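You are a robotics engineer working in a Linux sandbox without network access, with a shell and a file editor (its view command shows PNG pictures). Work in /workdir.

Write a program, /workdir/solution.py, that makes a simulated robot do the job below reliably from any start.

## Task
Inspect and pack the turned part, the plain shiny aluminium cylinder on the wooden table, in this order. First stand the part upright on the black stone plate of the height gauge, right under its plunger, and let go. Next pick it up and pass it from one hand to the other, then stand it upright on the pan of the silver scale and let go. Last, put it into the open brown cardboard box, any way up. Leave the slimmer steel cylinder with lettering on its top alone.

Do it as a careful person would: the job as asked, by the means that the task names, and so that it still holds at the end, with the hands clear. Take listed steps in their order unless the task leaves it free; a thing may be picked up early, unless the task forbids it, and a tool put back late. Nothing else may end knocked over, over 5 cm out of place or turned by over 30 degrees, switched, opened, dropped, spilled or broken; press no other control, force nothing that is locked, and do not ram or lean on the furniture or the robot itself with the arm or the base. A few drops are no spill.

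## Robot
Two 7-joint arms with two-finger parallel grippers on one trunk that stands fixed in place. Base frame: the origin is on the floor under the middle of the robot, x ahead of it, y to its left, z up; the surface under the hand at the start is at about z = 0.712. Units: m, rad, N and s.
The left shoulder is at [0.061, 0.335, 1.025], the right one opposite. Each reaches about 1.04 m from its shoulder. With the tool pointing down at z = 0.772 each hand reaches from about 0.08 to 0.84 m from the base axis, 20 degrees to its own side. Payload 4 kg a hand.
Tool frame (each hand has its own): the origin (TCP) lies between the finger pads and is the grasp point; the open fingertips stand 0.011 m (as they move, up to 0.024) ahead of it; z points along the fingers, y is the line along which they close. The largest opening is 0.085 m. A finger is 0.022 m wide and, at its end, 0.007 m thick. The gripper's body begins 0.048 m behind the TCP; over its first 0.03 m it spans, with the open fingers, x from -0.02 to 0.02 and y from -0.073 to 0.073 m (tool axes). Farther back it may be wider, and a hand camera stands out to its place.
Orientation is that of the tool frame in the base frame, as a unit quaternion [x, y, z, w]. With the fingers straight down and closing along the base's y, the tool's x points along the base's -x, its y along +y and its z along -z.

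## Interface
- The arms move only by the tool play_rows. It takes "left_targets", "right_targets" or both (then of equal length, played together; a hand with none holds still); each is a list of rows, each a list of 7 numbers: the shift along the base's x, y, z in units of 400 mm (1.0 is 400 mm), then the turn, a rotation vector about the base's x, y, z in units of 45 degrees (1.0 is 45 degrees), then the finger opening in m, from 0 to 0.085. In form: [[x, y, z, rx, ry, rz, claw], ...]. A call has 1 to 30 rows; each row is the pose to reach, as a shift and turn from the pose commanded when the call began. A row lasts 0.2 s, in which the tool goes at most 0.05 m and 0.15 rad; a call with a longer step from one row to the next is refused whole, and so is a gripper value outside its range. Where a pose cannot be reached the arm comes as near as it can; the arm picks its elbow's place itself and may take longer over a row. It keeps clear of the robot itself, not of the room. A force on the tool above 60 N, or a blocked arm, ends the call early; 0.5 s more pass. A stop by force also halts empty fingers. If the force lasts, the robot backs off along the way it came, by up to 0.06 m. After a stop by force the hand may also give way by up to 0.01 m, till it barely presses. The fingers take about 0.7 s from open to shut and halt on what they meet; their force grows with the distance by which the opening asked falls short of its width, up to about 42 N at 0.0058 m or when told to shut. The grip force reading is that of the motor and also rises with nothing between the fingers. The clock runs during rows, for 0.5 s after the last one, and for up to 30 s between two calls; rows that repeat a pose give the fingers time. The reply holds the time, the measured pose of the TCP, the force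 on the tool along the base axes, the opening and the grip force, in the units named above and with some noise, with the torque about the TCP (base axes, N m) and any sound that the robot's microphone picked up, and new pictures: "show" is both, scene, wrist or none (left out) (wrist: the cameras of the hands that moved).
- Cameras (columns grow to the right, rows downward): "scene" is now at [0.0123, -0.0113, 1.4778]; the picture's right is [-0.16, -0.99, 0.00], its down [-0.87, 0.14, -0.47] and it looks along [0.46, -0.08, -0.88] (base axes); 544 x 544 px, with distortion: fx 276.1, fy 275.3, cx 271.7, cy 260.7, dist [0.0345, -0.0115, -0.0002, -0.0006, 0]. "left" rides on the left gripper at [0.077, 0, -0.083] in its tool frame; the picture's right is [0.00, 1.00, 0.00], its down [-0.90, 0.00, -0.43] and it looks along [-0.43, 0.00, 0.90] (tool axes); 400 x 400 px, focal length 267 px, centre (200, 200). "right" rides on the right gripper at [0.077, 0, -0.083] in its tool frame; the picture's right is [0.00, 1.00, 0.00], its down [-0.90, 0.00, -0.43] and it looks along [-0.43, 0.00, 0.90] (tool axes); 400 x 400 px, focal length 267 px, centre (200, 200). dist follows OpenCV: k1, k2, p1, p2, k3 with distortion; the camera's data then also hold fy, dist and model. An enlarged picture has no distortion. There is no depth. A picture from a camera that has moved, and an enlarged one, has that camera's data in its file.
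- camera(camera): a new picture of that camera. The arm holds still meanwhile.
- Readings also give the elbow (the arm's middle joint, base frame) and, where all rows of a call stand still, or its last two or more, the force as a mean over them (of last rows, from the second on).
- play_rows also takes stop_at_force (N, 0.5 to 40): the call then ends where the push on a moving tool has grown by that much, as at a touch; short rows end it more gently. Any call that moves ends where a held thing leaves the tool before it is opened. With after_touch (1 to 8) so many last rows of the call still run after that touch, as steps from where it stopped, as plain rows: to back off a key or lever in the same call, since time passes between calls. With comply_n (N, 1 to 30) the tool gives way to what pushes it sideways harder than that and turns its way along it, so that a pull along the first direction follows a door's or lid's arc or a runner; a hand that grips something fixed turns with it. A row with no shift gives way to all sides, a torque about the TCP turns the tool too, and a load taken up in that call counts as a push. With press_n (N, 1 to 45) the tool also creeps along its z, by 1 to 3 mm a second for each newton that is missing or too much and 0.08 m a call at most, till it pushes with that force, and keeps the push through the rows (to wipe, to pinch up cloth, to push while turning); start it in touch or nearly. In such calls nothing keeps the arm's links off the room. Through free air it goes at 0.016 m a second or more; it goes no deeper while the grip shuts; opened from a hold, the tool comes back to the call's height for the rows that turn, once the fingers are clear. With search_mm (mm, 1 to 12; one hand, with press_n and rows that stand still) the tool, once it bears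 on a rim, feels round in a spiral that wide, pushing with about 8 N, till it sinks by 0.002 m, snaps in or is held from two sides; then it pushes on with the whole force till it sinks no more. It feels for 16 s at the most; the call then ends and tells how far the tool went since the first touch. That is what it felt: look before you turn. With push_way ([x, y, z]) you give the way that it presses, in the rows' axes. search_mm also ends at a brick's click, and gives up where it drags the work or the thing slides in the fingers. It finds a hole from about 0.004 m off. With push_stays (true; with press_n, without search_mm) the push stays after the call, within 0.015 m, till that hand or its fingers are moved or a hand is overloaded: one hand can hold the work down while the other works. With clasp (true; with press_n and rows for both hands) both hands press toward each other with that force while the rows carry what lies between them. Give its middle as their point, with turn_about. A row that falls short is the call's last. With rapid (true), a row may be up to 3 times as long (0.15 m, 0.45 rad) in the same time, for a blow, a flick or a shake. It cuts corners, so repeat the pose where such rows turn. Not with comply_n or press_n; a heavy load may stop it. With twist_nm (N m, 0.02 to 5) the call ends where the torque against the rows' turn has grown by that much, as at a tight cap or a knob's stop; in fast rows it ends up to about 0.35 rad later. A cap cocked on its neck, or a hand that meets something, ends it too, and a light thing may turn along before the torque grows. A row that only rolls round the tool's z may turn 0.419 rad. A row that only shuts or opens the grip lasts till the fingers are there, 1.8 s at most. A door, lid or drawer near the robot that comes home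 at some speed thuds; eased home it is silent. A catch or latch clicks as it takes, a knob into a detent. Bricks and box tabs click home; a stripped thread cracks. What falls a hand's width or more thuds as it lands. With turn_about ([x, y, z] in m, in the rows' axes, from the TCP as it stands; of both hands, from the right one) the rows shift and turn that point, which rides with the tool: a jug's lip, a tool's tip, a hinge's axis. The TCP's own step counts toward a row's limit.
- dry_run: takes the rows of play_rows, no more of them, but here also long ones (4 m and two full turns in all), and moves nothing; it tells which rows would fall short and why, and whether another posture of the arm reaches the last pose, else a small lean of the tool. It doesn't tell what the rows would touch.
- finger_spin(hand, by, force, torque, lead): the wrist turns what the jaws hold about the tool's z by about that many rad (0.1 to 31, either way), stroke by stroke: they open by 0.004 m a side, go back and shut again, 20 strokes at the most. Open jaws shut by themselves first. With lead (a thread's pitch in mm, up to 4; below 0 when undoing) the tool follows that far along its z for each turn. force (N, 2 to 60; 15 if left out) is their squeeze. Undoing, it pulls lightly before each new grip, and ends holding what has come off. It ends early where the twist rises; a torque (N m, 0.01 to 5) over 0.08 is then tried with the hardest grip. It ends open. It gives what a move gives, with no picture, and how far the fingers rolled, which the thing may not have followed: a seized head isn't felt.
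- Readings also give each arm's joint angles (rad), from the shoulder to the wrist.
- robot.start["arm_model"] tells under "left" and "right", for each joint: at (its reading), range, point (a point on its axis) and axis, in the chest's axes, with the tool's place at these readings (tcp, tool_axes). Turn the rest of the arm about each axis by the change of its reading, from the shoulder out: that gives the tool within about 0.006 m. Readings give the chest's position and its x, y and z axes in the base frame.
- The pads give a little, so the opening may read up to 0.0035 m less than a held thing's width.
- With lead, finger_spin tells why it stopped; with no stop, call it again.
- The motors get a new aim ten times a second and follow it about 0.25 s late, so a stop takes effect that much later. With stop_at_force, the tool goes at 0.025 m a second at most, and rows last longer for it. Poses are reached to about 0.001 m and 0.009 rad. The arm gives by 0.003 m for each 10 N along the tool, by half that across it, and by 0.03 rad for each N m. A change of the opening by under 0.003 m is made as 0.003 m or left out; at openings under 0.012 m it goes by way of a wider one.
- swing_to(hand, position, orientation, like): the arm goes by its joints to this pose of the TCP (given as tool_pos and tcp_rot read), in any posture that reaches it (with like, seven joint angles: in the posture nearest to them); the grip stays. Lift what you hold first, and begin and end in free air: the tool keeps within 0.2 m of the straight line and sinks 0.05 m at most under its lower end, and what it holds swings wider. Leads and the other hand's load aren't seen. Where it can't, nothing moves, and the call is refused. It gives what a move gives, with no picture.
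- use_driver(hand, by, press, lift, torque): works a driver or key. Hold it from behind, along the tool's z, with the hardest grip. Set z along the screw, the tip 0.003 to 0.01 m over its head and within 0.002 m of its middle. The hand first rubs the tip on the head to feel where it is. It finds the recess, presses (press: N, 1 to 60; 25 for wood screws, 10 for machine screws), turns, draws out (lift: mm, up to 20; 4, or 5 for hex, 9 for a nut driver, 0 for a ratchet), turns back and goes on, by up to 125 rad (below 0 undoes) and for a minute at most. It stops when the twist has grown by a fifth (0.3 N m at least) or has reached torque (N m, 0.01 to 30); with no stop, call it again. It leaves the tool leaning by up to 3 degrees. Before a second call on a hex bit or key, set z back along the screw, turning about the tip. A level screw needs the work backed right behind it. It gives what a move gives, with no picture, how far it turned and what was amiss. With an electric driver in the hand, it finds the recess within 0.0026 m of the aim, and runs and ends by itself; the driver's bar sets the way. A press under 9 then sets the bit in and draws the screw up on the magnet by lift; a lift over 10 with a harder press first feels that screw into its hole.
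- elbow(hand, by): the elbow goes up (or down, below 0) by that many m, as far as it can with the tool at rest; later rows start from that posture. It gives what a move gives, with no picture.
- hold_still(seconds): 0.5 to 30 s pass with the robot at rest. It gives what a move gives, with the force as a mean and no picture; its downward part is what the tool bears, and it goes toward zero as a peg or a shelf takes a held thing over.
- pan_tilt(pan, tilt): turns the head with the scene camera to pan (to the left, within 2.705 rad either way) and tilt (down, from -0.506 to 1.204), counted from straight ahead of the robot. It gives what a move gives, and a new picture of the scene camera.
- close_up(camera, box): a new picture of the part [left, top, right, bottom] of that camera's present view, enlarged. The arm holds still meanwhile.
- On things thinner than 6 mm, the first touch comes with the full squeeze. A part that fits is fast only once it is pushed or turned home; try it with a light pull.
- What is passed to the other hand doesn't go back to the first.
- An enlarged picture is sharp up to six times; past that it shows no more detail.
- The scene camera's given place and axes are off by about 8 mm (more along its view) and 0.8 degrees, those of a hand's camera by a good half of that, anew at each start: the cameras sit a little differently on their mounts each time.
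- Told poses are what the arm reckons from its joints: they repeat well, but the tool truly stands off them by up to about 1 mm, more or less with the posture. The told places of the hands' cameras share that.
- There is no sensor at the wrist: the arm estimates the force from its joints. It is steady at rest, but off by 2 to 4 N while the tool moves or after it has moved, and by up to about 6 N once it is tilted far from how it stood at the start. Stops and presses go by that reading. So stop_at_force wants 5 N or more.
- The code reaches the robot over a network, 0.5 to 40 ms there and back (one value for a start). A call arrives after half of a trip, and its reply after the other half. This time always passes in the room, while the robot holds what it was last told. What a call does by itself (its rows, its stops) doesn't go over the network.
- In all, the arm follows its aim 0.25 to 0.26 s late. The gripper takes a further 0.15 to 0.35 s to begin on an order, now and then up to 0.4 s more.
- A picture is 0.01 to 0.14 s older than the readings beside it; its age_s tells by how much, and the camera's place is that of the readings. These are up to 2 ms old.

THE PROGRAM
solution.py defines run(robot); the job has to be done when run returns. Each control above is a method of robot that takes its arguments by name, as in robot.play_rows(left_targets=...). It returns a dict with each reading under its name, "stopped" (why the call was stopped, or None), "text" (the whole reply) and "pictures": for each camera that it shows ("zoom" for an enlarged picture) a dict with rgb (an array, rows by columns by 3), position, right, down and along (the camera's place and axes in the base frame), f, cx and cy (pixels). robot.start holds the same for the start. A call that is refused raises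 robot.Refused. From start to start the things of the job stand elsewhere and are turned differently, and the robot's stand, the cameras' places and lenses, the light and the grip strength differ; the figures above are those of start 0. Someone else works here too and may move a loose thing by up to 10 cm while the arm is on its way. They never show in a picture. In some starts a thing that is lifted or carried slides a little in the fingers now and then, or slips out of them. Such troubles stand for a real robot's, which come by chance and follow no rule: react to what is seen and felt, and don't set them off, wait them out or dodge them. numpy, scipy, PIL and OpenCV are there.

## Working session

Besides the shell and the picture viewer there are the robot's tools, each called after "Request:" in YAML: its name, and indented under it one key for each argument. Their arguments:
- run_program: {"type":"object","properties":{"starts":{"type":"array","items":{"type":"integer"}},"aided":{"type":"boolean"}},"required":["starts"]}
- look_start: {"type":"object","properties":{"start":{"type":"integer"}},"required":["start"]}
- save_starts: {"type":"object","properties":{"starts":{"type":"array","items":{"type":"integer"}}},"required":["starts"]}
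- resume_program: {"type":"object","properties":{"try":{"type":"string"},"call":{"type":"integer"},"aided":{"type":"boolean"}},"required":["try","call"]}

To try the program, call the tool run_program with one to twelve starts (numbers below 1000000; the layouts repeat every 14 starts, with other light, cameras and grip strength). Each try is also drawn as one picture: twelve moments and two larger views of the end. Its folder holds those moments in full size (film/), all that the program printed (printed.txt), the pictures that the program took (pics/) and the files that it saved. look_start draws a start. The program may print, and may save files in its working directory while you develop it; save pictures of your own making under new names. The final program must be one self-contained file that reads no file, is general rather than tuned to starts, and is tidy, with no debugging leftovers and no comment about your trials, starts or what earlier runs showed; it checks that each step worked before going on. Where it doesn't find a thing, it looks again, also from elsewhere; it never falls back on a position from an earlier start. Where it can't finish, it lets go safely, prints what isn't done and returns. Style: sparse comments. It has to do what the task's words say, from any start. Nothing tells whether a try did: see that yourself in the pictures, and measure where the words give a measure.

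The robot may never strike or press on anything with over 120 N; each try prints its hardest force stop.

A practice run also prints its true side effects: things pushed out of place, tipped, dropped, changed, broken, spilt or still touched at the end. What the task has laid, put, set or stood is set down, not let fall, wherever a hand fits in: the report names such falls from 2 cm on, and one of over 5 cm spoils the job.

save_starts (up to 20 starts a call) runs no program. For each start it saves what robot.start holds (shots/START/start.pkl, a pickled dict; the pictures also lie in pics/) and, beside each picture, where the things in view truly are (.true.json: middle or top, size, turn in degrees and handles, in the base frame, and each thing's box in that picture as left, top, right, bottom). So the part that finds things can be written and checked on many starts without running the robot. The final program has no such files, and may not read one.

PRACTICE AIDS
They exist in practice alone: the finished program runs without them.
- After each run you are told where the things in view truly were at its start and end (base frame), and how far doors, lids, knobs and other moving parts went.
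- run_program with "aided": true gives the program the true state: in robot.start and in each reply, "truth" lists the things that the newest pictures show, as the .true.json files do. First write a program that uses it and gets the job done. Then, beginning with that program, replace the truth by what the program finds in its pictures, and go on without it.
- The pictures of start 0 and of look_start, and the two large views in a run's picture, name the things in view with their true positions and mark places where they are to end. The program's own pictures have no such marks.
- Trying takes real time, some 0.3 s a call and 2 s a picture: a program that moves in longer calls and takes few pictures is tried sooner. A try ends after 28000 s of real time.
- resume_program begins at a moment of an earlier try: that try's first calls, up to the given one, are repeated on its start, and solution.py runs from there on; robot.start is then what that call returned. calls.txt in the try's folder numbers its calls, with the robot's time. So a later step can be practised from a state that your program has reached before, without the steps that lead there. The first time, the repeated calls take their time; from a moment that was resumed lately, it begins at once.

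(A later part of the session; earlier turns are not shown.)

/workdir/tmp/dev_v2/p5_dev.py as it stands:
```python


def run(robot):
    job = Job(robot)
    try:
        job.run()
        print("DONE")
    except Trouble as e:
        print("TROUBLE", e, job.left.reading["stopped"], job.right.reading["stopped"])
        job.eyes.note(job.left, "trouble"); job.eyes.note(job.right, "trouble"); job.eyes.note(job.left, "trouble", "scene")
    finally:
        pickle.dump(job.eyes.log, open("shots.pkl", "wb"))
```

```bash
cd /workdir; cat dev/p2_arm.py
```

```text
class NoWay(Trouble):
    """An arm finds no free way."""


class Arm:
    """Moves one hand and keeps its newest readings."""

    def __init__(self, robot, hand):
        self.robot, self.hand, self.reading = robot, hand, robot.start
        self.chain = Chain(robot.start["arm_model"][hand], np.array(robot.start["chest position"]))
        self.claw = OPEN
        self.hold = self.first_hold = None  # the middle of the held part's foot, in tool axes
        self.lost_at = None

    @property
    def pose(self):
        turn = Rotation.from_quat(self.reading[self.hand + "_tcp_rot"])
        return Pose(np.array(self.reading[self.hand + "_tool_pos"]), turn.as_matrix())

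    @property
    def joints(self):
        return np.array(self.reading[self.hand + "_joint angles"])

    @property
    def opening(self):
        return self.reading[self.hand + "_opening"]

    @property
    def foot(self):
        return self.pose.p + self.pose.R @ self.hold

    def bearing(self, point):
        way = point - self.chain.shoulder
        return np.arctan2(way[1], way[0])

    def has_part(self):
        return 2 * PART_R - 0.007 < self.opening < 2 * PART_R + 0.005

    def play(self, rows, **options):
        self.reading = self.robot.play_rows(**{self.hand + "_targets": rows}, show="none", **options)
        if self.reading["stopped"] and "as was asked" not in self.reading["stopped"]: DEBUG("STOPPED", self.reading["stopped"], self.opening)
        if self.hold is not None and not self.has_part():
            self.lost_at, self.hold = self.foot, None
            raise Trouble("the part slipped out of the %s hand" % self.hand)
        return self.reading["stopped"]

    def keep(self, foot):
        self.hold = self.first_hold = self.pose.R.T @ (foot - self.pose.p)

    def move(self, *poses, step=0.04, turn=0.13, touch=None):
        """Go straight through the poses. Returns whether a touch ended the move."""
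        options = {"stop_at_force": touch} if touch else {}
        path = between([self.pose, *poses], step, turn)
        for first in range(0, len(path) - 1, 30):
            base = path[first]
            rows = [np.r_[(pose.p - base.p) / 0.4, turn_between(base.R, pose.R) / (np.pi / 4), self.claw].tolist()
                    for pose in path[first + 1:first + 31]]
            stopped = self.play(rows, **options)
            if stopped and touch and "left the tool" not in stopped:
                return True
            if stopped:
                raise Trouble("the %s arm was stopped: %s" % (self.hand, stopped))
        if np.linalg.norm(self.pose.p - poses[-1].p) > 0.012:
            raise Trouble("the %s arm fell short" % self.hand)
        return False

    def set_fingers(self, opening):
        self.claw = opening
        self.play([[0, 0, 0, 0, 0, 0, opening]] * 3)

    def let_go(self, opening=OPEN):
        self.hold = None
        for _ in range(3):
            self.set_fingers(opening)
            if self.opening > opening - 0.004:
                return
        raise Trouble("the %s hand does not open" % self.hand)

    def travel(self, path, posture, things):
        """Bring the empty hand to the start of a path, over whatever stands between."""
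        start, goal = self.pose, path[0]
        tightest = min(0.02, clearance([start, goal], things) - 0.002)
        if (np.linalg.norm(goal.p - start.p) < 0.2 and np.linalg.norm(turn_between(start.R, goal.R)) < 0.7
                and clearance(between([start, goal], 0.01), things) > tightest
                and self.chain.can_follow(self.joints, [start, *path], things)):
            self.move(goal, step=0.03)
            return
        lifts = sorted(product((0, 0.06, 0.12, 0.2, 0.3), repeat=2), key=sum)
        for margin, (rise, drop) in product((0.05, 0.025), lifts):
            a, b = raised(start, rise), raised(goal, drop)
            up, down = self.chain.follow(self.joints, [start, a]), self.chain.follow(posture, [goal, b])
            if not down or (rise and not up):
                continue
            track = np.linspace(up[-1] if rise else self.joints, down[-1], 25)
            swing = [self.chain.forward(q)[0] for q in track]
            legs = between([start, a], 0.02) + between([b, goal], 0.02)
            if (min(clearance(swing, things), self.chain.link_room(track, things)) < margin
                    or clearance(legs, things) < tightest):
                continue
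            if rise:
                self.move(a)
            try:
                self.reading = self.robot.swing_to(
                    hand=self.hand, position=b.p.tolist(), like=down[-1].tolist(),
                    orientation=Rotation.from_matrix(b.R).as_quat().tolist())
            except self.robot.Refused as why:
                DEBUG("refused", why)
                self.move(start)
                continue
            self.move(goal)
            return
        raise NoWay("no free way for the %s arm" % self.hand)
```

```bash
cd /workdir; cat dev/p3_vision.py
```

```text
def traced(corners, count, end=0):
    """Points along a line, each with its direction and, on an upper or lower rim, the ways of its two faces."""
    corners = np.array(corners, float)
    along = np.r_[0, np.cumsum(np.linalg.norm(np.diff(corners, axis=0), axis=1))]
    at = (np.arange(count) + 0.5) / count * along[-1]
    a, b = (np.column_stack([np.interp(at + by, along, c) for c in corners.T]) for by in (-1e-4, 1e-4))
    return np.stack([(a + b) / 2, b - a, np.cross(b - a, UP), np.tile(end * UP, (count, 1))], axis=1)


def rim(a, b, r, z, count):
    """The edge of a level rectangle with rounded corners."""
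    corners = [(x * (a - r) + r * np.cos(angle), y * (b - r) + r * np.sin(angle), z)
               for i, (x, y) in enumerate(((1, 1), (-1, 1), (-1, -1), (1, -1)))
               for angle in np.linspace(i, i + 1, 40) * np.pi / 2]
    return traced(corners + corners[:1], count, 1 if z else -1)


def circle(r, z, count=48):
    return rim(r, r, r, z, count)


def pad_edges():
    """The edges of the open finger pads, in tool axes."""
    x, inner, outer, root, tip = 0.011, 0.0426, 0.049, -0.0267, 0.0105
    lines = [((side, y, root), (side, y, tip - 0.006), 9) for side, y in ((x, outer), (x, inner + 0.0012), (-x, inner))]
    lines += [((side, inner + 0.001, z), (side, outer - 0.001, z), 3)
              for side, z in ((x - 0.002, tip - 0.001), (x, root), (-x, root))]
    lines += [((-0.006, inner, tip), (0.006, inner, tip), 5)]
    pad = np.concatenate([traced([a, b], count) for a, b, count in lines])
    return np.concatenate([pad, pad * [1, -1, 1]])


PART_TOP = np.concatenate([circle(PART_R - CHAMFER, PART_H), circle(PART_R, PART_H - CHAMFER)])
OUTLINES = {
    "part": PART_TOP,
    "whole": np.concatenate([PART_TOP, circle(PART_R, 0)]),
    "master": circle(MASTER_R - 0.0005, PART_H),
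    "gauge": np.concatenate([rim(*PLATE[:2], 0, z, 72) for z in (PLATE[2], 0)]),
    "scale": rim(*SCALE[:2], 0.02, SCALE[2], 96),
    "box": np.concatenate([rim(BOX[0] - wall, BOX[1] - wall, 0, BOX[2], 60) for wall in (0, 0.003)]),
    "pads": pad_edges(),
}


def outline(name, eyes):
    """Edge points of a thing, their directions and which of them show, for eyes given in its own axes."""
    if name == "lying":
        tip, foot = turned([0, np.pi / 2, 0]), np.array([-PART_H / 2, 0, PART_R])
        points, ways, shows = outline("whole", (eyes - foot) @ tip)
        return points @ tip.T + foot, ways @ tip.T, shows
    points, ways, *faces = np.moveaxis(OUTLINES[name], 1, 0)
    shows = np.any([eyes @ face.T >= (points * face).sum(-1) for face in faces], axis=0)
    if name != "whole":
        return points, ways, shows
    ratio = PART_R / np.maximum(np.hypot(eyes[:, :1], eyes[:, 1:2]), PART_R)
    angles = np.arctan2(eyes[:, 1:2], eyes[:, :1]) + np.arccos(ratio) * np.repeat([-1, 1], 18)
    flanks = Place(0, 0, angles, 0).at(PART_R, 0, np.tile(np.linspace(0.05, 0.95, 18), 2) * PART_H)
    return (np.hstack([np.tile(points, (len(eyes), 1, 1)), flanks]), np.vstack([ways, np.tile(2e-4 * UP, (36, 1))]),
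            np.hstack([shows, np.tile(ratio < 1, 36)]))


def grid(middle, spans, steps):
    """Places (x, y, yaw, z) within the spans round a place."""
    ranges = [at + (np.arange(-round(span / step), round(span / step) + 1) * step if step else np.zeros(1))
              for at, span, step in zip(middle, spans, steps)]
    return np.stack(np.meshgrid(*ranges, indexing="ij"), -1).reshape(-1, 4)


def feet_of(places):
    return places[:, [0, 1, 3]]


class View:
    """A picture, and the search for known outlines among its edges."""

    def __init__(self, picture, shift=0.0):
        self.rgb = cv2.GaussianBlur(picture["rgb"].astype(np.float32), (0, 0), 0.9)
        self.eye = np.array(picture["position"]) + shift
        self.axes = np.array([picture[way] for way in ("right", "down", "along")])
        self.f, self.centre = picture["f"], complex(picture["cx"] - 0.5, picture["cy"] - 0.5)
        # Edges are complex numbers with twice their angle, so that it does not matter which side is brighter.
        tone = np.sqrt(self.rgb + 10)
        doubled = ((cv2.Sobel(tone, -1, 1, 0) + 1j * cv2.Sobel(tone, -1, 0, 1)) ** 2).sum(-1)
        strength, across = np.abs(doubled), np.exp(0.5j * np.angle(doubled))
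        v, u = np.indices(strength.shape)
        beside = [map_coordinates(strength, [v + s * across.imag, u + s * across.real], order=1) for s in (-1, 1)]
        self.edges = -doubled * (strength >= np.maximum(*beside)) / (strength + 12 * np.median(strength) + 0.2)
        self.blurred = {}

    def project(self, points):
        q = (points - self.eye) @ self.axes.T
        return self.centre + self.f * (q[..., 0] + 1j * q[..., 1]) / np.maximum(q[..., 2], 1e-3)

    def within(self, pixels, margin=-2):
        v, u = (np.array(self.edges.shape) - 1) / 2
        return (np.abs(pixels.real - u) < u + margin) & (np.abs(pixels.imag - v) < v + margin)

    def greenness(self, points):
        pixels = self.project(points)
        red, green, blue = (map_coordinates(channel, [pixels.imag, pixels.real], order=1, mode="nearest")
                            for channel in np.moveaxis(self.rgb, -1, 0))
        return np.mean((2 * green - red - blue) / (red + green + blue + 1))

    def match(self, name, places, blur, every=1):
        """For each place, the share of the outline that lies on edges running its way."""
        if blur not in self.blurred:
            self.blurred[blur] = gaussian_filter(self.edges, blur) * 2.5 * blur
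        place = Place(*places.T[..., None])
        points, ways, shows = outline(name, Place(0, 0, -places[:, 2], 0).at(*(self.eye - feet_of(places)).T))
        points, ways, shows = points[..., ::every, :], ways[::every], shows[:, ::every]
        a, b = (self.project(place.at(*np.moveaxis(p, -1, 0))) for p in (points, points + ways))
        seen = shows & self.within(a)
        found = map_coordinates(self.blurred[blur], [a.imag[seen], a.real[seen]], order=1)
        along = np.zeros(seen.shape)
        along[seen] = np.minimum(1, (found * np.exp(-2j * np.angle((b - a)[seen]))).real)
        return along.sum(1) / np.maximum(seen.sum(1), 0.7 * shows.sum(1) + 1)

    def search(self, name, places, steps, count=8):
        """Refine the best of some places that lie the given steps apart. Returns (match, place), best first."""
        top = 0 if name == "pads" else PART_H * UP
        places = places[self.within(self.project(feet_of(places) + top), 60)]
        if not len(places):
            return []
        steps = np.array(steps)
        blur = max(2.0, 0.8 * steps[0] * self.f / np.median(np.linalg.norm(feet_of(places) + top - self.eye, axis=1)))
        scores = np.concatenate([self.match(name, places[i:i + 4000], blur, 3) for i in range(0, len(places), 4000)])
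        best = []
        while len(best) < count and scores.max() > -1:
            best.append(places[scores.argmax()])
            scores[(np.abs(places - best[-1]) <= 2.5 * steps).all(1)] = -1
        best = np.array(best)
        moves = np.array(list(product(*[(0, -step, step) if step else (0,) for step in steps])))
        while blur > 0.5:
            moves, blur = moves / 2, blur / 2
            for _ in range(6):
                near = best[:, None] + moves
                scores = self.match(name, near.reshape(-1, 4), max(blur, 1.0)).reshape(len(best), -1)
                best = near[np.arange(len(best)), scores.argmax(1)]
                if not scores.argmax(1).any():
                    break
        return sorted(zip(scores.max(1), (Place(*place) for place in best)), reverse=True)


def mount_error(picture, pose):
    """How far a hand's camera sits from its told place, in tool axes, judged by where the open pads show."""
    in_tool = {way: picture[way] @ pose.R for way in ("right", "down", "along")}
    view = View({**picture, **in_tool, "position": (picture["position"] - pose.p) @ pose.R})
    steps = (0.0015, 0.0015, 0.01, 0.002)
    score, pads = view.search("pads", grid((0, 0, 0, 0), (0.018, 0.018, 0, 0.02), steps), steps)[0]
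    return score, -pads.p


class Eyes:
    """Keeps the places of the things up to date."""

    STEPS = {"gauge": (0.01, 0.01, 0.1, 0), "scale": (0.01, 0.01, 0.13, 0), "box": (0.008, 0.008, 0.13, 0),
             "master": (0.004, 0.004, 0, 0), "part": (0.004, 0.004, 0, 0), "lying": (0.006, 0.006, 0.2, 0)}

    def __init__(self, robot):
        self.robot, self.things, self.ruled_out = robot, {}, []
        self.mounts = dict.fromkeys(("left", "right"), (0.0, np.zeros(3)))

    def overview(self):
        """Enlarged views of the table from the head."""
        picture = self.robot.pan_tilt(pan=0.0, tilt=0.9)["pictures"]["scene"]
        middle, f = np.tile([picture["cx"], picture["cy"]], 2), picture["f"]
        boxes = [np.clip(middle + f * np.array([u - 0.43, -0.45, u + 0.43, 0.41]), 0, len(picture["rgb"]) - 1)
                 for u in (-0.4, 0, 0.4)]
        return [View(self.robot.close_up(camera="scene", box=box.astype(int).tolist())["pictures"]["zoom"]) for box in boxes]

    def view(self, arm):
        picture = self.robot.camera(camera=arm.hand)["pictures"][arm.hand]
        if arm.opening > OPEN - 0.001 and self.mounts[arm.hand][0] < 0.8:
            self.mounts[arm.hand] = max(self.mounts[arm.hand], mount_error(picture, arm.pose), key=lambda fit: fit[0])
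        return View(picture, arm.pose.R @ self.mounts[arm.hand][1])

    def best(self, views, name, places):
        """The best match for a thing among some places, and its place."""
        if name in PART_NAMES:
            places[:, 3] = ground(self.things, feet_of(places))
        return max((found for view in views for found in view.search(name, places, self.STEPS[name])), default=(0, None))

    def survey(self, views):
        """Find roughly where everything stands."""
        self.things.clear()
        for name, turn in (("gauge", 1.0), ("scale", 1.6), ("box", 1.6), ("master", 0)):
            places = self.open_places(name, turn)
            score, place = self.best(views, name, places[distance(feet_of(places), self.things) > 0.015])
            if score < 0.35:
                raise Trouble("the %s is not in sight" % name)
            self.things[name] = place
        found = []
        for name, turn in zip(PART_NAMES, (0, 1.6)):
            places = self.open_places(name, turn)
            feet = feet_of(places)
            likely = (beyond(self.things, feet) < 0.2) & (level_gap(feet, self.things["master"].p) > 0.04)
            found.append((*self.best(views, name, places[likely]), name))
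            if found[0][0] > 0.45:
                break
        score, place, name = max(found, key=lambda f: f[0])
        DEBUG("survey", [(round(f[0], 2), np.array(f[1]), f[2]) for f in found])
        if score < 0.3:
            raise Trouble("the part is not in sight")
        self.things[name] = place

    def open_places(self, name, turn):
        places = grid(Place(0.62, 0), (0.44, 0.66, turn, 0), self.STEPS[name])
        for other, place in self.ruled_out:
            if other == name:
                places = places[level_gap(feet_of(places), place.p) > 0.03]
        return places

    def measure(self, view, name, least=0.3):
        """Find a thing near its last place in a close view. Returns its place, or None."""
        turn = {"gauge": 0.3, "scale": 0.4, "box": 0.5, "lying": np.pi}.get(name, 0)
        score, place = self.best([view], name, grid(self.things[name], (0.13, 0.13, turn, 0), self.STEPS[name]))
        DEBUG("measure", name, round(score, 2), np.array(place))
        if score < least:
            return None
        self.things[name] = place
        return place

    def turn_scale(self, view):
        """Tell the scale's ends apart by its green display."""
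        scale = self.things["scale"]
        x, y = np.meshgrid(np.linspace(-0.03, 0.03, 13), np.linspace(0.075, 0.095, 5))
        if view.greenness(scale.at(x, y, SCALE[2])) < view.greenness(scale.at(x, -y, SCALE[2])):
            self.things["scale"] = scale._replace(yaw=scale.yaw + np.pi)

    def has_moved(self, view, name):
        """Whether a thing that the hand partly hides clearly stands elsewhere now."""
        here, _ = self.best([view], name, np.array([self.things[name]]))
        score, place = self.best([view], name, grid(self.things[name], (0.12, 0.12, 0.4, 0), self.STEPS[name]))
        DEBUG("has moved", name, round(here, 2), round(score, 2), place and place.p - self.things[name].p)
        return score > max(0.3, here + 0.1)

    def measure_hold(self, arm):
        """Find how the part sits in the fingers. Returns whether it is there, and upright."""
        x, y, z = arm.foot
        steps = (0.002, 0.002, 0, 0.003)
        found = self.view(arm).search("whole", grid((x, y, 0, z - 0.018), (0.008, 0.008, 0, 0.03), steps), steps)
        score, place = max(found, default=(0, None))
        DEBUG("hold", arm.hand, round(score, 2), place.p - arm.foot, "at", arm.foot, "t", arm.reading["time"])
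        if score > 0.28:
            arm.hold = arm.pose.R.T @ (place.p - arm.pose.p)
        return score > 0.28
```

```bash
cd /workdir; cat dev/p4_job.py
```

```text
class Job:
    def __init__(self, robot):
        self.robot = robot
        self.left, self.right = Arm(robot, "left"), Arm(robot, "right")
        self.eyes = Eyes(robot)
        self.things = self.eyes.things
        self.over_pan = None
        self.lost = False

    @property
    def others(self):
        return {name: place for name, place in self.things.items() if name not in PART_NAMES}

    # Planning

    def route(self, start, goal, hold):
        """Poses that carry the part as low as is safe, round what it must not fall on, or None."""
        shift = (goal.p - start.p) * [1, 1, 0]
        across = np.cross(UP, shift) / max(np.linalg.norm(shift), 1e-6)
        half = turned(turn_between(start.R, goal.R) / 2) @ start.R
        spared = self.things["master"].p, self.things["scale"].at(*TARE_KEY)
        heights = np.arange(0.016, 0.15, 0.006)
        for margin in (0.015, 0.004):
            found = []
            for detour in (0, 0.06, -0.06, 0.12, -0.12, 0.18, -0.18):
                line = between([start, Pose((start.p + goal.p) / 2 + detour * across, half), goal], 0.025, 0.12)
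                feet = np.array([pose.p + pose.R @ hold for pose in line])
                lifts = TABLE + heights[:, None] - feet[:, 2]
                free = np.minimum(part_room(feet + lifts[..., None] * UP, self.others),
                                  hand_room(line, self.others, 2 * PART_R, lifts)) > margin
                level = minimum_filter1d(maximum_filter1d(free.argmax(0), 7), 5)
                chosen = level, np.arange(len(line))
                if free[chosen].all():
                    risk = sum(level_gap(feet, spot) < PART_R + 0.03 for spot in spared) + 20 * beyond(self.things, feet)
                    cost = (0.03 + heights[level] + 0.1 * risk).sum() + 0.1 * abs(detour)
                    found.append((cost, list(map(raised, line, lifts[chosen]))))
            if found:
                return min(found, key=lambda f: f[0])[1]
        return None

    def is_flat_under(self, foot):
        """Whether the part, let down from here, would stand squarely."""
        levels = ground(self.things, foot + 0.8 * PART_R * RING)
        return np.ptp(levels) < 0.001 and part_room(np.r_[foot[:2], levels[0] + 0.012], self.others) > 0.006

    def approach_room(self, pose, length, opening=OPEN):
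        return clearance(between([backed(pose, length), pose], 0.015), self.others, opening)

    def top_grip(self, arm, goal, headings, height):
        """The path and posture with which a hand takes the part from above and brings it to the goal."""
        foot = self.things["part"].p
        turns = np.radians([0, 25, -25, 50, -50, 75, -75, 100, -100, 130, -130, 155, -155, 180])
        for room, pitch, camera_up in product((0.02, 0.005), np.radians([90, 75, 60, 50]), (True, False)):
            grip = Grip(pitch, camera_up, height)
            ends = [grip.pose(goal, heading) for heading in headings]
            ends = [end for end in ends if arm.chain.reaches(end) and arm.chain.reaches(raised(end, 0.08))
                    and self.approach_room(end, 0.08) > 0.008]
            for heading in arm.bearing(foot) + turns:
                pose = grip.pose(foot, heading)
                if not ends or not arm.chain.reaches(pose) or self.approach_room(pose, 0.14) < room:
                    continue
                for end in sorted(ends, key=lambda end: np.linalg.norm(turn_between(pose.R, end.R)))[:3]:
                    path = [backed(pose, 0.14), pose, raised(pose, 0.06), raised(end, 0.08), end]
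                    if arm.chain.posture_for(path, self.others) is None:
                        continue
                    path[2:4] = self.route(pose, end, pose.R.T @ (foot - pose.p)) or []
                    posture = arm.chain.posture_for(path, self.others) if len(path) > 3 else None
                    if posture is not None:
                        DEBUG("top grip", arm.hand, np.degrees([pitch, heading]), camera_up, room, posture)
                        return path, posture
        return None

    def slide_way(self, foot, spot):
        """The part's way over the plate to a spot on it, first back from the column if it stands beside that."""
        gauge = self.things["gauge"]
        x, y, _ = gauge.local(foot)
        return [gauge.at(min(x, UNDER_PLUNGER[0]), y, PLATE[2]), gauge.at(*spot, PLATE[2])]

    def side_grip(self):
        """The path and posture with which the left hand takes the part low from the side, on the plate."""
        gauge, foot = self.things["gauge"], self.things["part"].p
        if abs(foot[2] - gauge.z - PLATE[2]) > 0.005:
            return None
        places = foot, *self.slide_way(foot, UNDER_PLUNGER), gauge.at(*PLATE_REST, PLATE[2])
        for heading in gauge.yaw + np.radians([-35, -45, -20, -55, 0, -70, 20, -90, 40, 60, 90]):
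            pose, corner, under, rest = (SIDE_GRIP.pose(place, heading) for place in places)
            path = [backed(pose, 0.09), pose, corner, under, backed(under, 0.09), under, rest]
            if clearance(between(path, 0.015), self.others) > 0.003:
                posture = self.left.chain.posture_for(path, self.others)
                if posture is not None:
                    DEBUG("side grip", np.degrees(heading), posture)
                    return path, posture
        return None

    def meeting(self):
        """The left hand's pose for the hand-over, and the right hand's path from there to the scale."""
        left, right = self.left, self.right
        pan = self.things["scale"].at(*PAN, SCALE[2])
        start, hold, here = left.pose, left.hold, left.foot
        spots = np.array([(x, y, TABLE) for x in np.arange(0.36, 0.78, 0.03) for y in np.arange(-0.21, 0.25, 0.03)])
        cost = level_gap(spots, here) + level_gap(spots, pan) + 5 * np.maximum(0, 0.11 - distance(spots, self.others))
        for spot in spots[np.argsort(cost)]:
            for height, heading, pitch in product((0.05, 0.075, 0.1), np.radians([-70, -90, -50]), np.radians([62, 52])):
                foot = spot + height * UP
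                R = pointing(heading, SIDE_GRIP.pitch)
                grip = Grip(pitch, False, HANDOVER_HEIGHT)
                give, take = Pose(foot - R @ hold, R), grip.pose(foot, heading + np.pi)
                if not (left.chain.reaches(give) and right.chain.reaches(take)):
                    continue
                if min(self.approach_room(give, 0.1), self.approach_room(take, 0.12)) < 0.02:
                    continue
                there = self.route(start, give, hold)
                if not there or not left.chain.can_follow(left.joints, [start, *there, give, backed(give, 0.1)], self.others):
                    continue
                for turn in np.radians([30, 45, 15, 60]):
                    end = grip.pose(pan, right.bearing(pan) + turn)
                    onward = right.chain.reaches(end) and self.route(take, end, take.R.T @ (foot - take.p))
                    path = [backed(take, 0.12), take, *(onward or []), end]
                    posture = right.chain.posture_for(path, self.others) if onward else None
                    if posture is not None:
                        DEBUG("meeting", foot, np.degrees([heading, pitch, turn]), posture)
                        return give, path, posture
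        raise Trouble("the hands find no place to meet")

    def turning_grip(self, arm):
        """The path and posture with which a hand takes the lying part and stands it up on bare table."""
        lying = self.things["lying"]
        middle = lying.p + PART_R * UP
        spot = self.free_spot(middle, 0.05) + PART_H / 2 * UP
        for top, pitch, way, camera_up in product((0, np.pi), np.radians([45, 55, 35]), (0, np.pi), (True, False)):
            pose = backed(Pose(middle, pointing(lying.yaw + top + way, pitch, camera_up)), 0.008)
            upright = turned(np.cross(yawed(lying.yaw + top)[:, 0], UP) * np.pi / 2) @ pose.R
            if upright[2, 2] > -0.5 or self.approach_room(pose, 0.14) < 0.003:
                continue
            for turn in np.radians([0, 45, -45, 90, -90, 135, -135]):
                end = backed(Pose(spot, yawed(turn) @ upright), 0.008)
                lift = 0.04 if level_gap(spot, middle) < 0.02 else 0.11
                path = [backed(pose, 0.14), pose, raised(pose, lift), raised(end, lift), end, backed(end, 0.09)]
                if clearance(between(path[2:]), self.others) > 0.005:
                    posture = arm.chain.posture_for(path, self.others)
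                    if posture is not None:
                        return path, posture
        return None

    def free_spot(self, near, room):
        """The nearest place on bare table with that much room around the part."""
        steps = np.arange(-0.2, 0.201, 0.01)
        spots = np.array([(near[0] + x, near[1] + y, TABLE) for x in steps for y in steps])
        spots = spots[(distance(spots, self.others) > PART_R + room) & (beyond(self.things, spots) == 0)]
        if not len(spots):
            raise Trouble("no bare table near the part")
        return spots[np.argmin(level_gap(spots, near))]

    # Moves

    def go(self, arm, poses):
        """Take an empty hand to the first of the poses that suits it."""
        for pose in poses:
            posture = arm.chain.posture_for([pose], self.things)
            if posture is not None and clearance([pose], self.things) > 0.04:
                arm.travel([pose], posture, self.things)
                return
        raise Trouble("the %s arm has no pose to go to" % arm.hand)

    def approach(self, arm, path, posture):
        try:
            arm.travel(path, posture, self.things)
        except NoWay:
            self.park(arm)
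            arm.travel(path, posture, self.things)

    def park(self, arm):
        side = np.sign(arm.chain.shoulder[1])
        pose = Pose(np.array([0.4, 0.5 * side, 1.08]), pointing(0.3 * side, np.pi / 2))
        if np.linalg.norm(arm.pose.p - pose.p) > 0.02:
            self.go(arm, [pose])

    def look_down(self, arm, point, height):
        axes = [pointing(arm.bearing(point) + turn, pitch) for pitch, turn
                in product(np.radians([60, 75, 45, 30]), np.radians([0, 30, -30, 60, -60, 90, -90, 135, -135]))]
        self.go(arm, [backed(Pose(point, R), height) for R in axes])
        return self.eyes.view(arm)

    def sweep(self):
        """Views of the table from both hands."""
        views = []
        for arm, side in ((self.left, 1), (self.right, -1)):
            for x, y in ((0.42, 0.35), (0.7, 0.35), (0.7, 0.05), (0.42, 0.05)):
                with suppress(Trouble):
                    views.append(self.look_down(arm, np.array([x, side * y, TABLE + 0.2]), 0.2))
            self.park(arm)
        return views

    def inspect(self, arm, name):
        """Measure a thing from above, and rule its place out if it is not there."""
        self.eyes.ruled_out.append((name, self.things[name]))
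        view = self.look_down(arm, self.things[name].p + 0.04 * UP, 0.24)
        if not self.eyes.measure(view, name, 0.4):
            raise Trouble("the %s is not where it seemed to be" % ("part" if name in PART_NAMES else name))
        self.eyes.ruled_out.pop()
        if name == "scale":
            self.eyes.turn_scale(view)

    def look(self, arm, name):
        return self.eyes.measure(self.eyes.view(arm), name)

    def take(self, arm, plan, name="part"):
        """Grip the part, looking on the way whether it is still there. Returns the planned path."""
        for _ in range(4):
            found = plan()
            if not found:
                raise Trouble("the %s hand finds no grip on the part" % arm.hand)
            path, posture = found
            self.approach(arm, path, posture)
            pose = path[1]
            for back, leeway in ((0.06, 0.015), (0, 0.008), (None, 0.004)):
                before = self.things[name]
                seen = self.look(arm, name)
                if not seen or np.linalg.norm(seen.p - before.p) > leeway:
                    break
                pose = Pose(pose.p + seen.p - before.p, pose.R)
                if back is None:
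                    arm.set_fingers(0.0)
                    DEBUG("grip", arm.opening, arm.reading[arm.hand + "_grasp_force"])
                    if arm.has_part():
                        arm.keep(self.things.pop(name).p)
                        return path
                    arm.let_go()
                elif arm.move(backed(pose, back), step=0.02 if back else 0.005, touch=None if back else 10):
                    break
            DEBUG("take again", seen and seen.p - before.p)
            arm.move(Pose(path[0].p, arm.pose.R), step=0.02)
            if not self.look(arm, name):
                raise Trouble("the part is not where it was")
        raise Trouble("the %s hand could not grip the part" % arm.hand)

    def check_hold(self, arm, slack=0.01):
        if not self.eyes.measure_hold(arm) or np.linalg.norm(arm.hold - arm.first_hold) > slack:
            raise Trouble("the part has slid in the %s hand" % arm.hand)

    def carry(self, arm, foot, R):
        """Bring the held part over a place. Pauses to check the hold, but not over an edge."""
        hold = arm.hold
        route = self.route(arm.pose, Pose(foot - R @ hold, R), hold)
        if not route:
            raise Trouble("no free way for the part")
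        flat = [self.is_flat_under(pose.p + pose.R @ hold) for pose in route] + [False]
        leg = []
        for i, pose in enumerate(route):
            leg.append(Pose(pose.p + pose.R @ (hold - arm.hold), pose.R))
            if i == len(route) - 1 or (flat[i] and (i == 0 or len(leg) > 2 or not flat[i + 1])):
                arm.move(*leg, step=0.03)
                self.check_hold(arm)
                leg = []

    def lower(self, arm, level):
        """Lower the held part till it bears on something. Returns whether that was felt."""
        down = raised(arm.pose, level - arm.foot[2])
        if arm.pose.p[2] > down.p[2] + 0.004 and arm.move(raised(down, 0.004), step=0.005, touch=9):
            return True
        return arm.move(raised(down, -0.012), step=0.001, touch=7)

    def release(self, arm, opening=OPEN):
        foot = arm.foot
        self.things["part"] = Place(*foot[:2], 0.0, ground(self.things, foot))
        arm.let_go(opening)

    def set_down(self, arm, foot, opening=OPEN):
        """Stand the held part at the place that it hangs over, and let go."""
        arm.move(Pose(arm.pose.p + (foot - arm.foot) * [1, 1, 0], arm.pose.R))
        for _ in range(2):
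            touched = self.lower(arm, foot[2])
            self.check_hold(arm, 0.04)
            DEBUG("set down", touched, arm.foot - foot)
            if abs(arm.foot[2] - foot[2]) < 0.005:
                self.release(arm, opening)
                return
        raise Trouble("the part did not come to rest where it should")

    def slide(self, spot):
        """Slide the part over the plate, so that it meets only the plunger's tapered tip."""
        arm = self.left
        pose, foot = arm.pose, arm.foot
        way = [Pose(pose.p + (to - foot) * [1, 1, 0] + 0.001 * UP, pose.R) for to in self.slide_way(foot, spot)]
        if arm.move(*way, step=0.005, touch=15):
            raise Trouble("the part caught on the gauge")

    def confirm(self, arm, foot, within):
        """Draw the hand back and see whether the part stands by itself at its place."""
        arm.move(backed(arm.pose, 0.09), step=0.015)
        self.robot.hold_still(seconds=1.5)
        part = self.look(arm, "part")
        DEBUG("confirm", part and part.p - foot)
        return part and np.linalg.norm(part.p - foot) < within

    def stand_up(self, arm):
        path = self.take(arm, lambda: self.turning_grip(arm), "lying")
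        arm.move(*path[2:4], step=0.02, turn=0.1)
        arm.keep(arm.pose.p + 0.008 * arm.pose.R[:, 2] - PART_H / 2 * UP)
        self.check_hold(arm, 0.02)
        self.set_down(arm, np.r_[arm.foot[:2], TABLE])
        arm.move(backed(arm.pose, 0.09), step=0.02)

    def bring(self, arm, goal, headings=None, height=0.043):
        """Take the part from above, wherever it is, and carry it over the goal."""
        if headings is None:
            headings = arm.bearing(goal) + np.radians([0, -20, 20, -40, 40, -60, 60])
        if "lying" in self.things:
            self.stand_up(arm)
        path = self.take(arm, lambda: self.top_grip(arm, goal, headings, height))
        self.carry(arm, goal, path[-1].R)

    def take_from_side(self):
        """Grip the part low from the side, first standing it on the free end of the plate if need be."""
        arm = self.left
        if "lying" in self.things or not self.side_grip():
            rest = self.things["gauge"].at(*PLATE_REST, PLATE[2])
            self.bring(arm, rest)
            self.set_down(arm, rest)
            arm.move(backed(arm.pose, 0.09), step=0.02)
        self.take(arm, self.side_grip)
        self.check_hold(arm, 0.007)

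    def put_down(self, arm):
        """Stand a part that is badly held on the nearest flat place."""
        self.eyes.measure_hold(arm)
        if not self.is_flat_under(arm.foot):
            goal = Pose(self.free_spot(arm.foot, 0.02) - arm.pose.R @ arm.hold, arm.pose.R)
            arm.move(*(self.route(arm.pose, goal, arm.hold) or [arm.pose]), step=0.03)
        level = ground(self.things, arm.foot)
        if not self.lower(arm, level) and level > TABLE:
            self.lower(arm, TABLE)
        self.release(arm, 0.08)

    def clear_hands(self):
        """Let go of the part safely, and draw both hands back."""
        for arm in (self.right, self.left):
            try:
                arm.set_fingers(arm.claw)
                if arm.hold is not None:
                    self.put_down(arm)
            except Trouble:
                if arm.hold is not None:
                    self.lower(arm, TABLE)
                    self.release(arm, 0.08)
            if arm.lost_at is not None:
                self.things["part"] = Place(*arm.lost_at[:2], 0.0, ground(self.things, arm.lost_at))
                arm.lost_at = None
            if arm.claw < 0.08:
                arm.let_go(0.08)
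            if arm.pose.p[2] < TABLE + 0.2:
                arm.move(backed(arm.pose, 0.1), step=0.01, touch=20)
            arm.let_go()

    # The steps of the job

    def look_round(self):
        """Find everything from the head, then measure each thing from close by."""
        self.park(self.left)
        self.park(self.right)
        views = self.eyes.overview() + (self.sweep() if self.lost else [])
        self.lost = True
        self.eyes.survey(views)
        part = "part" if "part" in self.things else "lying"
        on_right = self.things[part].y < -0.1
        for name in ["box", "scale"] + [part] * int(on_right):
            self.inspect(self.right, name)
        self.park(self.right)
        for name in ["gauge", "master"] + [part] * int(not on_right):
            self.inspect(self.left, name)
        self.lost, self.eyes.ruled_out = False, []

    def gauge(self):
        self.take_from_side()
        self.slide(UNDER_PLUNGER)
        self.release(self.left)
        if not self.confirm(self.left, self.things["gauge"].at(*UNDER_PLUNGER, PLATE[2]), 0.006):
            raise Trouble("the part is not under the plunger")

    def hand_over(self):
        left, right = self.left, self.right
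        self.take_from_side()
        self.slide(PLATE_REST)
        self.check_hold(left)
        give, path, posture = self.meeting()
        right.travel(path, posture, self.others)
        meet = give.p + give.R @ left.hold
        self.carry(left, meet, give.R)
        left.move(Pose(meet - give.R @ left.hold, give.R), step=0.015)
        right.move(backed(path[1], 0.05), step=0.02)
        self.check_hold(left)
        if right.move(Pose(path[1].p + left.foot - meet, path[1].R), step=0.005, touch=9):
            raise Trouble("the right hand met something")
        self.check_hold(left, 0.012)
        right.set_fingers(0.0)
        if not right.has_part():
            raise Trouble("the right hand missed the part")
        right.keep(left.foot)
        left.let_go()
        left.move(backed(left.pose, 0.1), step=0.015)
        right.set_fingers(0.0)
        self.over_pan = path[-1].R

    def weigh(self):
        arm = self.right
        pan = self.things["scale"].at(*PAN, SCALE[2])
        if arm.hold is None:
            self.park(self.left)
            self.bring(arm, pan)
        else:
            self.check_hold(arm)
            self.carry(arm, pan, self.over_pan)
        if self.eyes.has_moved(self.eyes.view(arm), "scale"):
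            raise Trouble("the scale has been moved")
        self.set_down(arm, pan)
        if not self.confirm(arm, pan, 0.025):
            raise Trouble("the part is not on the pan")

    def pack(self):
        arm, box = self.right, self.things["box"]
        self.park(self.left)
        floor = box.at(0, 0, BOX_FLOOR)
        self.bring(arm, floor, box.yaw + np.radians([90, -90, 75, 105, -75, -105]), 0.049)
        if self.eyes.has_moved(self.eyes.view(arm), "box"):
            raise Trouble("the box has been moved")
        self.set_down(arm, floor, 0.08)
        arm.move(raised(arm.pose, 0.05), step=0.01)
        arm.move(backed(arm.pose, 0.05), step=0.02)
        arm.let_go()
        view = self.look_down(arm, floor + 0.04 * UP, 0.24)
        if not (self.eyes.measure(view, "box") and self.eyes.measure(view, "part") and self.is_packed()):
            raise Trouble("the part is not in the box")

    def is_packed(self):
        inside = [self.things["box"].local(self.things[name].p) for name in PART_NAMES if name in self.things]
        return any(abs(x) < BOX[0] and abs(y) < BOX[1] for x, y, _ in inside)

    def attempt(self, step, first):
        """Do a step; after any trouble, free the hands and look round before the next go. Returns whether it worked."""
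        for again in range(TRIES):
            try:
                if again:
                    self.clear_hands()
                if again or first:
                    self.look_round()
                step()
                return True
            except (Trouble, self.robot.Refused) as why:
                DEBUG("TROUBLE", why, self.left.reading["time"], self.right.reading["time"])
                print("Trouble:", why)
        return False

    def withdraw(self):
        for action in (self.clear_hands, lambda: self.park(self.right), lambda: self.park(self.left)):
            with suppress(Trouble, self.robot.Refused):
                action()


def run(robot):
    job = Job(robot)
    steps = [(job.gauge, "stood under the plunger"), (job.hand_over, "passed to the other hand"),
             (job.weigh, "stood on the scale"), (job.pack, "put into the box")]
    while steps and job.attempt(steps[0][0], first=not job.things):
        steps.pop(0)
    job.withdraw()
    print("Not done: the part was not " + ", nor ".join(name for _, name in steps) if steps else "Done.")
```

```bash
cd /workdir; cat dev/p5_dev.py; echo ------; cat dev/sab1.py; echo ------; cat dev/vlib.py; echo -----; cat dev/mock.py
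```

```text
import pickle
np.set_printoptions(precision=4, suppress=True, linewidth=200)
def DEBUG(*a):
    with open('log.txt','a') as f: print(*a,file=f)
LOG, TRUE = [], {}
def read_truth(r):
    for t in r.get('truth') or []:
        n={'turned aluminium part':'part','small shipping box':'box','bench scale':'scale','steel setting master':'master','height gauge':'gauge'}.get(t['name'])
        if t['name']=='bench scale pan':
            y=wrapped(np.radians(t['yaw']-180)); TRUE['scale']=Place(*Place(*t['top'][:2],y).at(0,0.018)[:2],y)
        if t['name']=='measuring spot':
            y=wrapped(np.radians(t['yaw']-180)); TRUE['gauge']=Place(*Place(*t['top'][:2],y).at(-0.035,0)[:2],y)
        if n:
            TRUE[n]=Place(t['centre'][0],t['centre'][1],wrapped(np.radians(t['yaw']-180)),t['foot_top_z'][0])
            if n=='part': TRUE['tilt']=(t['tilt'],)
class Spy:
    def __init__(s,robot): s.r=robot; s.job=None
    def __getattr__(s,k):
        f=getattr(s.r,k)
        if k not in('camera','close_up'): return f
        def g(**kw):
            import inspect
            r=f(**kw); read_truth(r); cam=kw['camera']; arm=s.job.right if cam=='right' else s.job.left
            tag='/'.join(x.function for x in inspect.stack()[1:5] if x.function in('measure_hold','inspect','sweep','take','confirm','overview','pack','weigh'))
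            LOG.append(dict(tag=tag,cam=cam,pic=list(r['pictures'].values())[0],true={k:tuple(v) for k,v in TRUE.items()},truth=r.get('truth'),pose=tuple(arm.pose),opening=arm.opening,hold=arm.hold,t=arm.reading['time'],things={k:tuple(v) for k,v in s.job.things.items()}))
            DEBUG('pic',len(LOG)-1,tag,cam,*(['true part',np.array(TRUE['part']),TRUE['tilt']] if 'part' in TRUE else []))
            return r
        return g
_Job, _run = Job, run
class Job(_Job):
    def __init__(s,robot):
        super().__init__(robot); robot.job=s; hook(s)
def hook(job): pass
def run(robot):
    try: _run(Spy(robot))
    finally: pickle.dump(LOG, open("shots.pkl", "wb"))
------

class Stop(BaseException): pass
def edge_depth(job,name,foot):
    size={'gauge':PLATE,'scale':SCALE,'box':BOX}[name]; q=job.things[name].local(foot)
    return min(size[0]-abs(q[0]),size[1]-abs(q[1]))
def hook(job):
    g=np.random.default_rng(int(abs(job.left.pose.p@[1e4,3e4,7e4])+job.robot.start['pictures']['scene']['f']*10)); carry=job.carry
    plan=[('gauge',-0.008),('gauge',-0.02),('scale',-0.008),('box',-0.01),('box',0.01),('box',-0.025)]
    todo=[plan[i] for i in g.permutation(6)[:3]]
    def sab(arm,foot,R):
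        hold=arm.hold; route=between(job.route(arm.pose,Pose(foot-R@hold,R),hold),0.004)
        for name,depth in list(todo):
            d=np.array([edge_depth(job,name,p.p+p.R@hold) for p in route])-depth
            k=np.nonzero(np.sign(d[1:])!=np.sign(d[:-1]))[0]
            if len(k):
                todo.remove((name,depth)); arm.move(*route[:k[0]+1:6],route[k[0]],step=0.03); at=arm.foot
                arm.hold=None; arm.set_fingers(0.075); job.robot.hold_still(seconds=2); arm.lost_at=at
                job.clear_hands(); job.park(job.left); job.park(job.right); job.eyes.overview()
                print('DROP',name,depth,arm.hand,'at',at,'->',np.array(TRUE['part']),TRUE['tilt'])
                if TRUE['tilt'][0]>5:
                    p=TRUE['part']; job.things['part']=Place(p.x,p.y)
                    for a in (job.left,job.right):
                        for h in (0.24,0.14):
                            with suppress(Trouble): job.look_down(a,np.array([p.x,p.y,TABLE+0.04]),h)
                        job.park(a)
                    raise Stop
                raise Trouble('dropped on purpose')
        return carry(arm,foot,R)
    job.carry=sab
_run2=run
def run(robot):
    try: _run2(robot)
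    except Stop: pass
------
import pickle,glob,sys,time,os
DEBUG=lambda *a: None
exec(open('/workdir/dev/p1_model.py').read()+open('/workdir/dev/p3_vision.py').read())
np.set_printoptions(precision=4,suppress=True,linewidth=170)
def load(run): return pickle.load(open(run+'/shots.pkl','rb'))
def draw(view,items,k=2,gamma=0.7):
    im=cv2.resize((255*(view.rgb[...,::-1]/255)**gamma).astype(np.uint8),None,fx=k,fy=k,interpolation=cv2.INTER_CUBIC)
    for name,pl,col in items:
        pts,ways,shows=outline(name,pl.local(view.eye)[None]); pts=pts.reshape(-1,3)[shows[0]]
        for z in view.project(pl.at(*pts.T)):
            if abs(z)<3000: cv2.circle(im,(int(round((z.real+.5)*k-.5)),int(round((z.imag+.5)*k-.5))),1,col,-1)
    return im
def sheet(ims,cols,out='/workdir/tmp/a.png'):
    ims=list(ims)
    while len(ims)%cols: ims.append(np.zeros_like(ims[0]))
    cv2.imwrite(out,np.vstack([np.hstack(ims[i:i+cols]) for i in range(0,len(ims),cols)]))
def mounts(run,log):
    out={}
    for hand in ('left','right'):
        es=[e for e in log[:9] if e['cam']==hand and e['opening']>0.084]
        out[hand]=max((mount_error(e['pic'],Pose(*e['pose'])) for e in es),key=lambda r:r[0])[1]
    return out
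def view_of(e,m): return View(e['pic'],Pose(*e['pose']).R@m[e['cam']] if e['cam']!='scene' else 0)
RUNS=sorted(r for r in glob.glob('/workdir/runs/0*') if os.path.exists(r+'/shots.pkl') and r.split('/')[-1]>='007')
-----
"""Kinematic stand-in for the robot: planner tests only."""
import sys, json, pickle, time, importlib.util, numpy as np
spec=importlib.util.spec_from_file_location('S','/workdir/tmp/mocksol.py'); S=importlib.util.module_from_spec(spec); spec.loader.exec_module(S)
from scipy.spatial.transform import Rotation
def layout(i):
    T={}
    for j in (i%14,i%14+14):
        try: ts=json.load(open(f'/workdir/shots/{j}/pics/000_scene.true.json'))['things']
        except FileNotFoundError: continue
        for t in ts:
            if t['name'].startswith('turned'): T['part']=S.Place(*t['centre'][:2])
            if t['name'].startswith('small'): T['box']=S.Place(*t['centre'][:2],np.radians(t['yaw']))
            if t['name'].startswith('steel'): T['master']=S.Place(*t['centre'][:2])
    m=T['master']; T['gauge']=S.Place(m.x+0.32,m.y+0.02); T['scale']=S.Place(m.x+0.34,m.y-0.38)
    if i>=14:
        g=np.random.default_rng(i)
        for n,r in (('part',0.1),('box',0.1)):
            for _ in range(200):
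                p=T[n]; q=S.Place(p.x+g.uniform(-r,r),p.y+g.uniform(-r,r),g.uniform(-3.14,3.14))
                pts=q.at(np.array([0]),0,0.005) if n=='part' else q.at(*np.meshgrid(np.linspace(-.084,.084,9),np.linspace(-.047,.047,5)),0.005)
                oth={k:v for k,v in T.items() if k!=n}
                if S.distance(pts,oth).min()>(0.05 if n=='part' else 0.02) and q.x>m.x-0.06 and (n=='box' or np.hypot(q.x-T['box'].x,q.y-T['box'].y)>0.08): T[n]=q; break
    return T
class Mock:
    class Refused(Exception): pass
    def __init__(s,i):
        s.start=pickle.load(open(f'/workdir/shots/{i%14}/start.pkl','rb')); s.T=layout(i); s.t=0
        s.ch={h:S.Chain(s.start['arm_model'][h],np.array(s.start['chest position'])) for h in ('left','right')}
        s.q={h:s.ch[h].at.copy() for h in s.ch}; s.open={h:0.085 for h in s.ch}; s.hold={}; s.room=9; s.calls=0; s.pics=0
    def pose(s,h): return s.ch[h].forward(s.q[h])[0]
    def reply(s,stop=None):
        r={'stopped':stop,'text':'','time':s.t}
        for h in s.ch:
            p=s.pose(h); r.update({h+'_tool_pos':p.p,h+'_tcp_rot':Rotation.from_matrix(p.R).as_quat(),h+'_joint angles':s.q[h],h+'_opening':s.open[h],h+'_wrist_force':[0,0,0],h+'_grasp_force':0})
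        return r
    def check(s,h):
        oth={k:v for k,v in s.T.items() if k!='part'}
        s.room=min(s.room,S.clearance([s.pose(h)],oth,s.open[h]))
    def play_rows(s,left_targets=None,right_targets=None,show=None,stop_at_force=None):
        h='left' if left_targets else 'right'; rows=np.array(left_targets or right_targets); b=s.pose(h); s.calls+=1
        assert len(rows)<=30 and np.linalg.norm(np.diff(np.r_[[[0]*3],rows[:,:3]],axis=0),axis=1).max()*0.4<=0.05
        for r in rows:
            q=s.ch[h].solve(s.q[h],S.Pose(b.p+r[:3]*0.4,S.turned(r[3:6]*np.pi/4)@b.R)); s.t+=0.2
            if q is None or np.any(q<s.ch[h].limits[:,0]) or np.any(q>s.ch[h].limits[:,1]): print('  mock: short',h,q); break
            s.q[h]=q; p=s.pose(h)
            if r[6]<0.06 and h not in s.hold:
                if np.linalg.norm(s.T['part'].p+[0,0,0.04]-p.p)<0.04: s.hold[h]=p.R.T@(s.T['part'].p-p.p); s.open[h]=0.064
                else: s.open[h]=0
            elif r[6]>0.06: s.hold.pop(h,None); s.open[h]=r[6]
            s.check(h)
            if h in s.hold:
                f=p.p+p.R@s.hold[h]; lvl=S.TABLE
                for n,z,(a,c) in (('gauge',0.04,(.15,.08)),('scale',0.018,(.085,.11)),('box',0.004,(.084,.047))):
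                    l=s.T[n].local(f)
                    if abs(l[0])<a and abs(l[1])<c: lvl=S.TABLE+z
                s.T['part']=S.Place(f[0],f[1],0,max(f[2],lvl))
                if stop_at_force and f[2]<lvl-0.001: return s.reply('touch')
        s.t+=0.5
        return s.reply()
    def swing_to(s,hand,position,orientation,like):
        s.t+=7; s.calls+=1; s.q[hand]=s.ch[hand].solve(np.array(like),S.Pose(np.array(position),Rotation.from_quat(orientation).as_matrix())); return s.reply()
    def hold_still(s,seconds): return s.reply()
    def pan_tilt(s,**k): return s.reply()
class Eyes:
    def __init__(s,robot): s.robot=robot; s.things={}; s.ruled_out=[]
    def overview(s): return []
    def view(s,arm): s.robot.pics+=1
    def survey(s,*a,**k): s.things.update(s.robot.T)
    def turn_scale(s,v): pass
    def has_moved(s,v,n): return False
    def measure(s,view,name,*a,**k): s.things[name]=s.robot.T[name]; return s.things[name]
    def measure_hold(s,arm,*a,**k): s.robot.pics+=1; arm.hold=arm.pose.R.T@(s.robot.T['part'].p-arm.pose.p); return True
S.Eyes=Eyes
verbose='-v' in sys.argv
S.DEBUG=(lambda *a: print('   ',*a)) if verbose else (lambda *a: None)
a,b=int(sys.argv[1]),int(sys.argv[2])
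for i in range(a,b):
    m=Mock(i); t=time.time(); T0=dict(m.T)
    out=[]; S.print=lambda *a: out.append(' '.join(map(str,a))); S.run(m)
    res='ok' if out==['Done.'] else str(out[:2]+out[-1:])+' '+str({k:np.round(v[:3],2).tolist() for k,v in T0.items()})
    end=m.T['box'].local(m.T['part'].p)
    if '-q' not in sys.argv or res!='ok' or np.abs(end).max()>0.01 or m.room<0.003: print(i,res,'room %.4f'%m.room,'sim %.0f'%m.t,'calls',m.calls,'pics',m.pics,'cpu %.1f'%(time.time()-t),np.round(end,3),flush=True)
```

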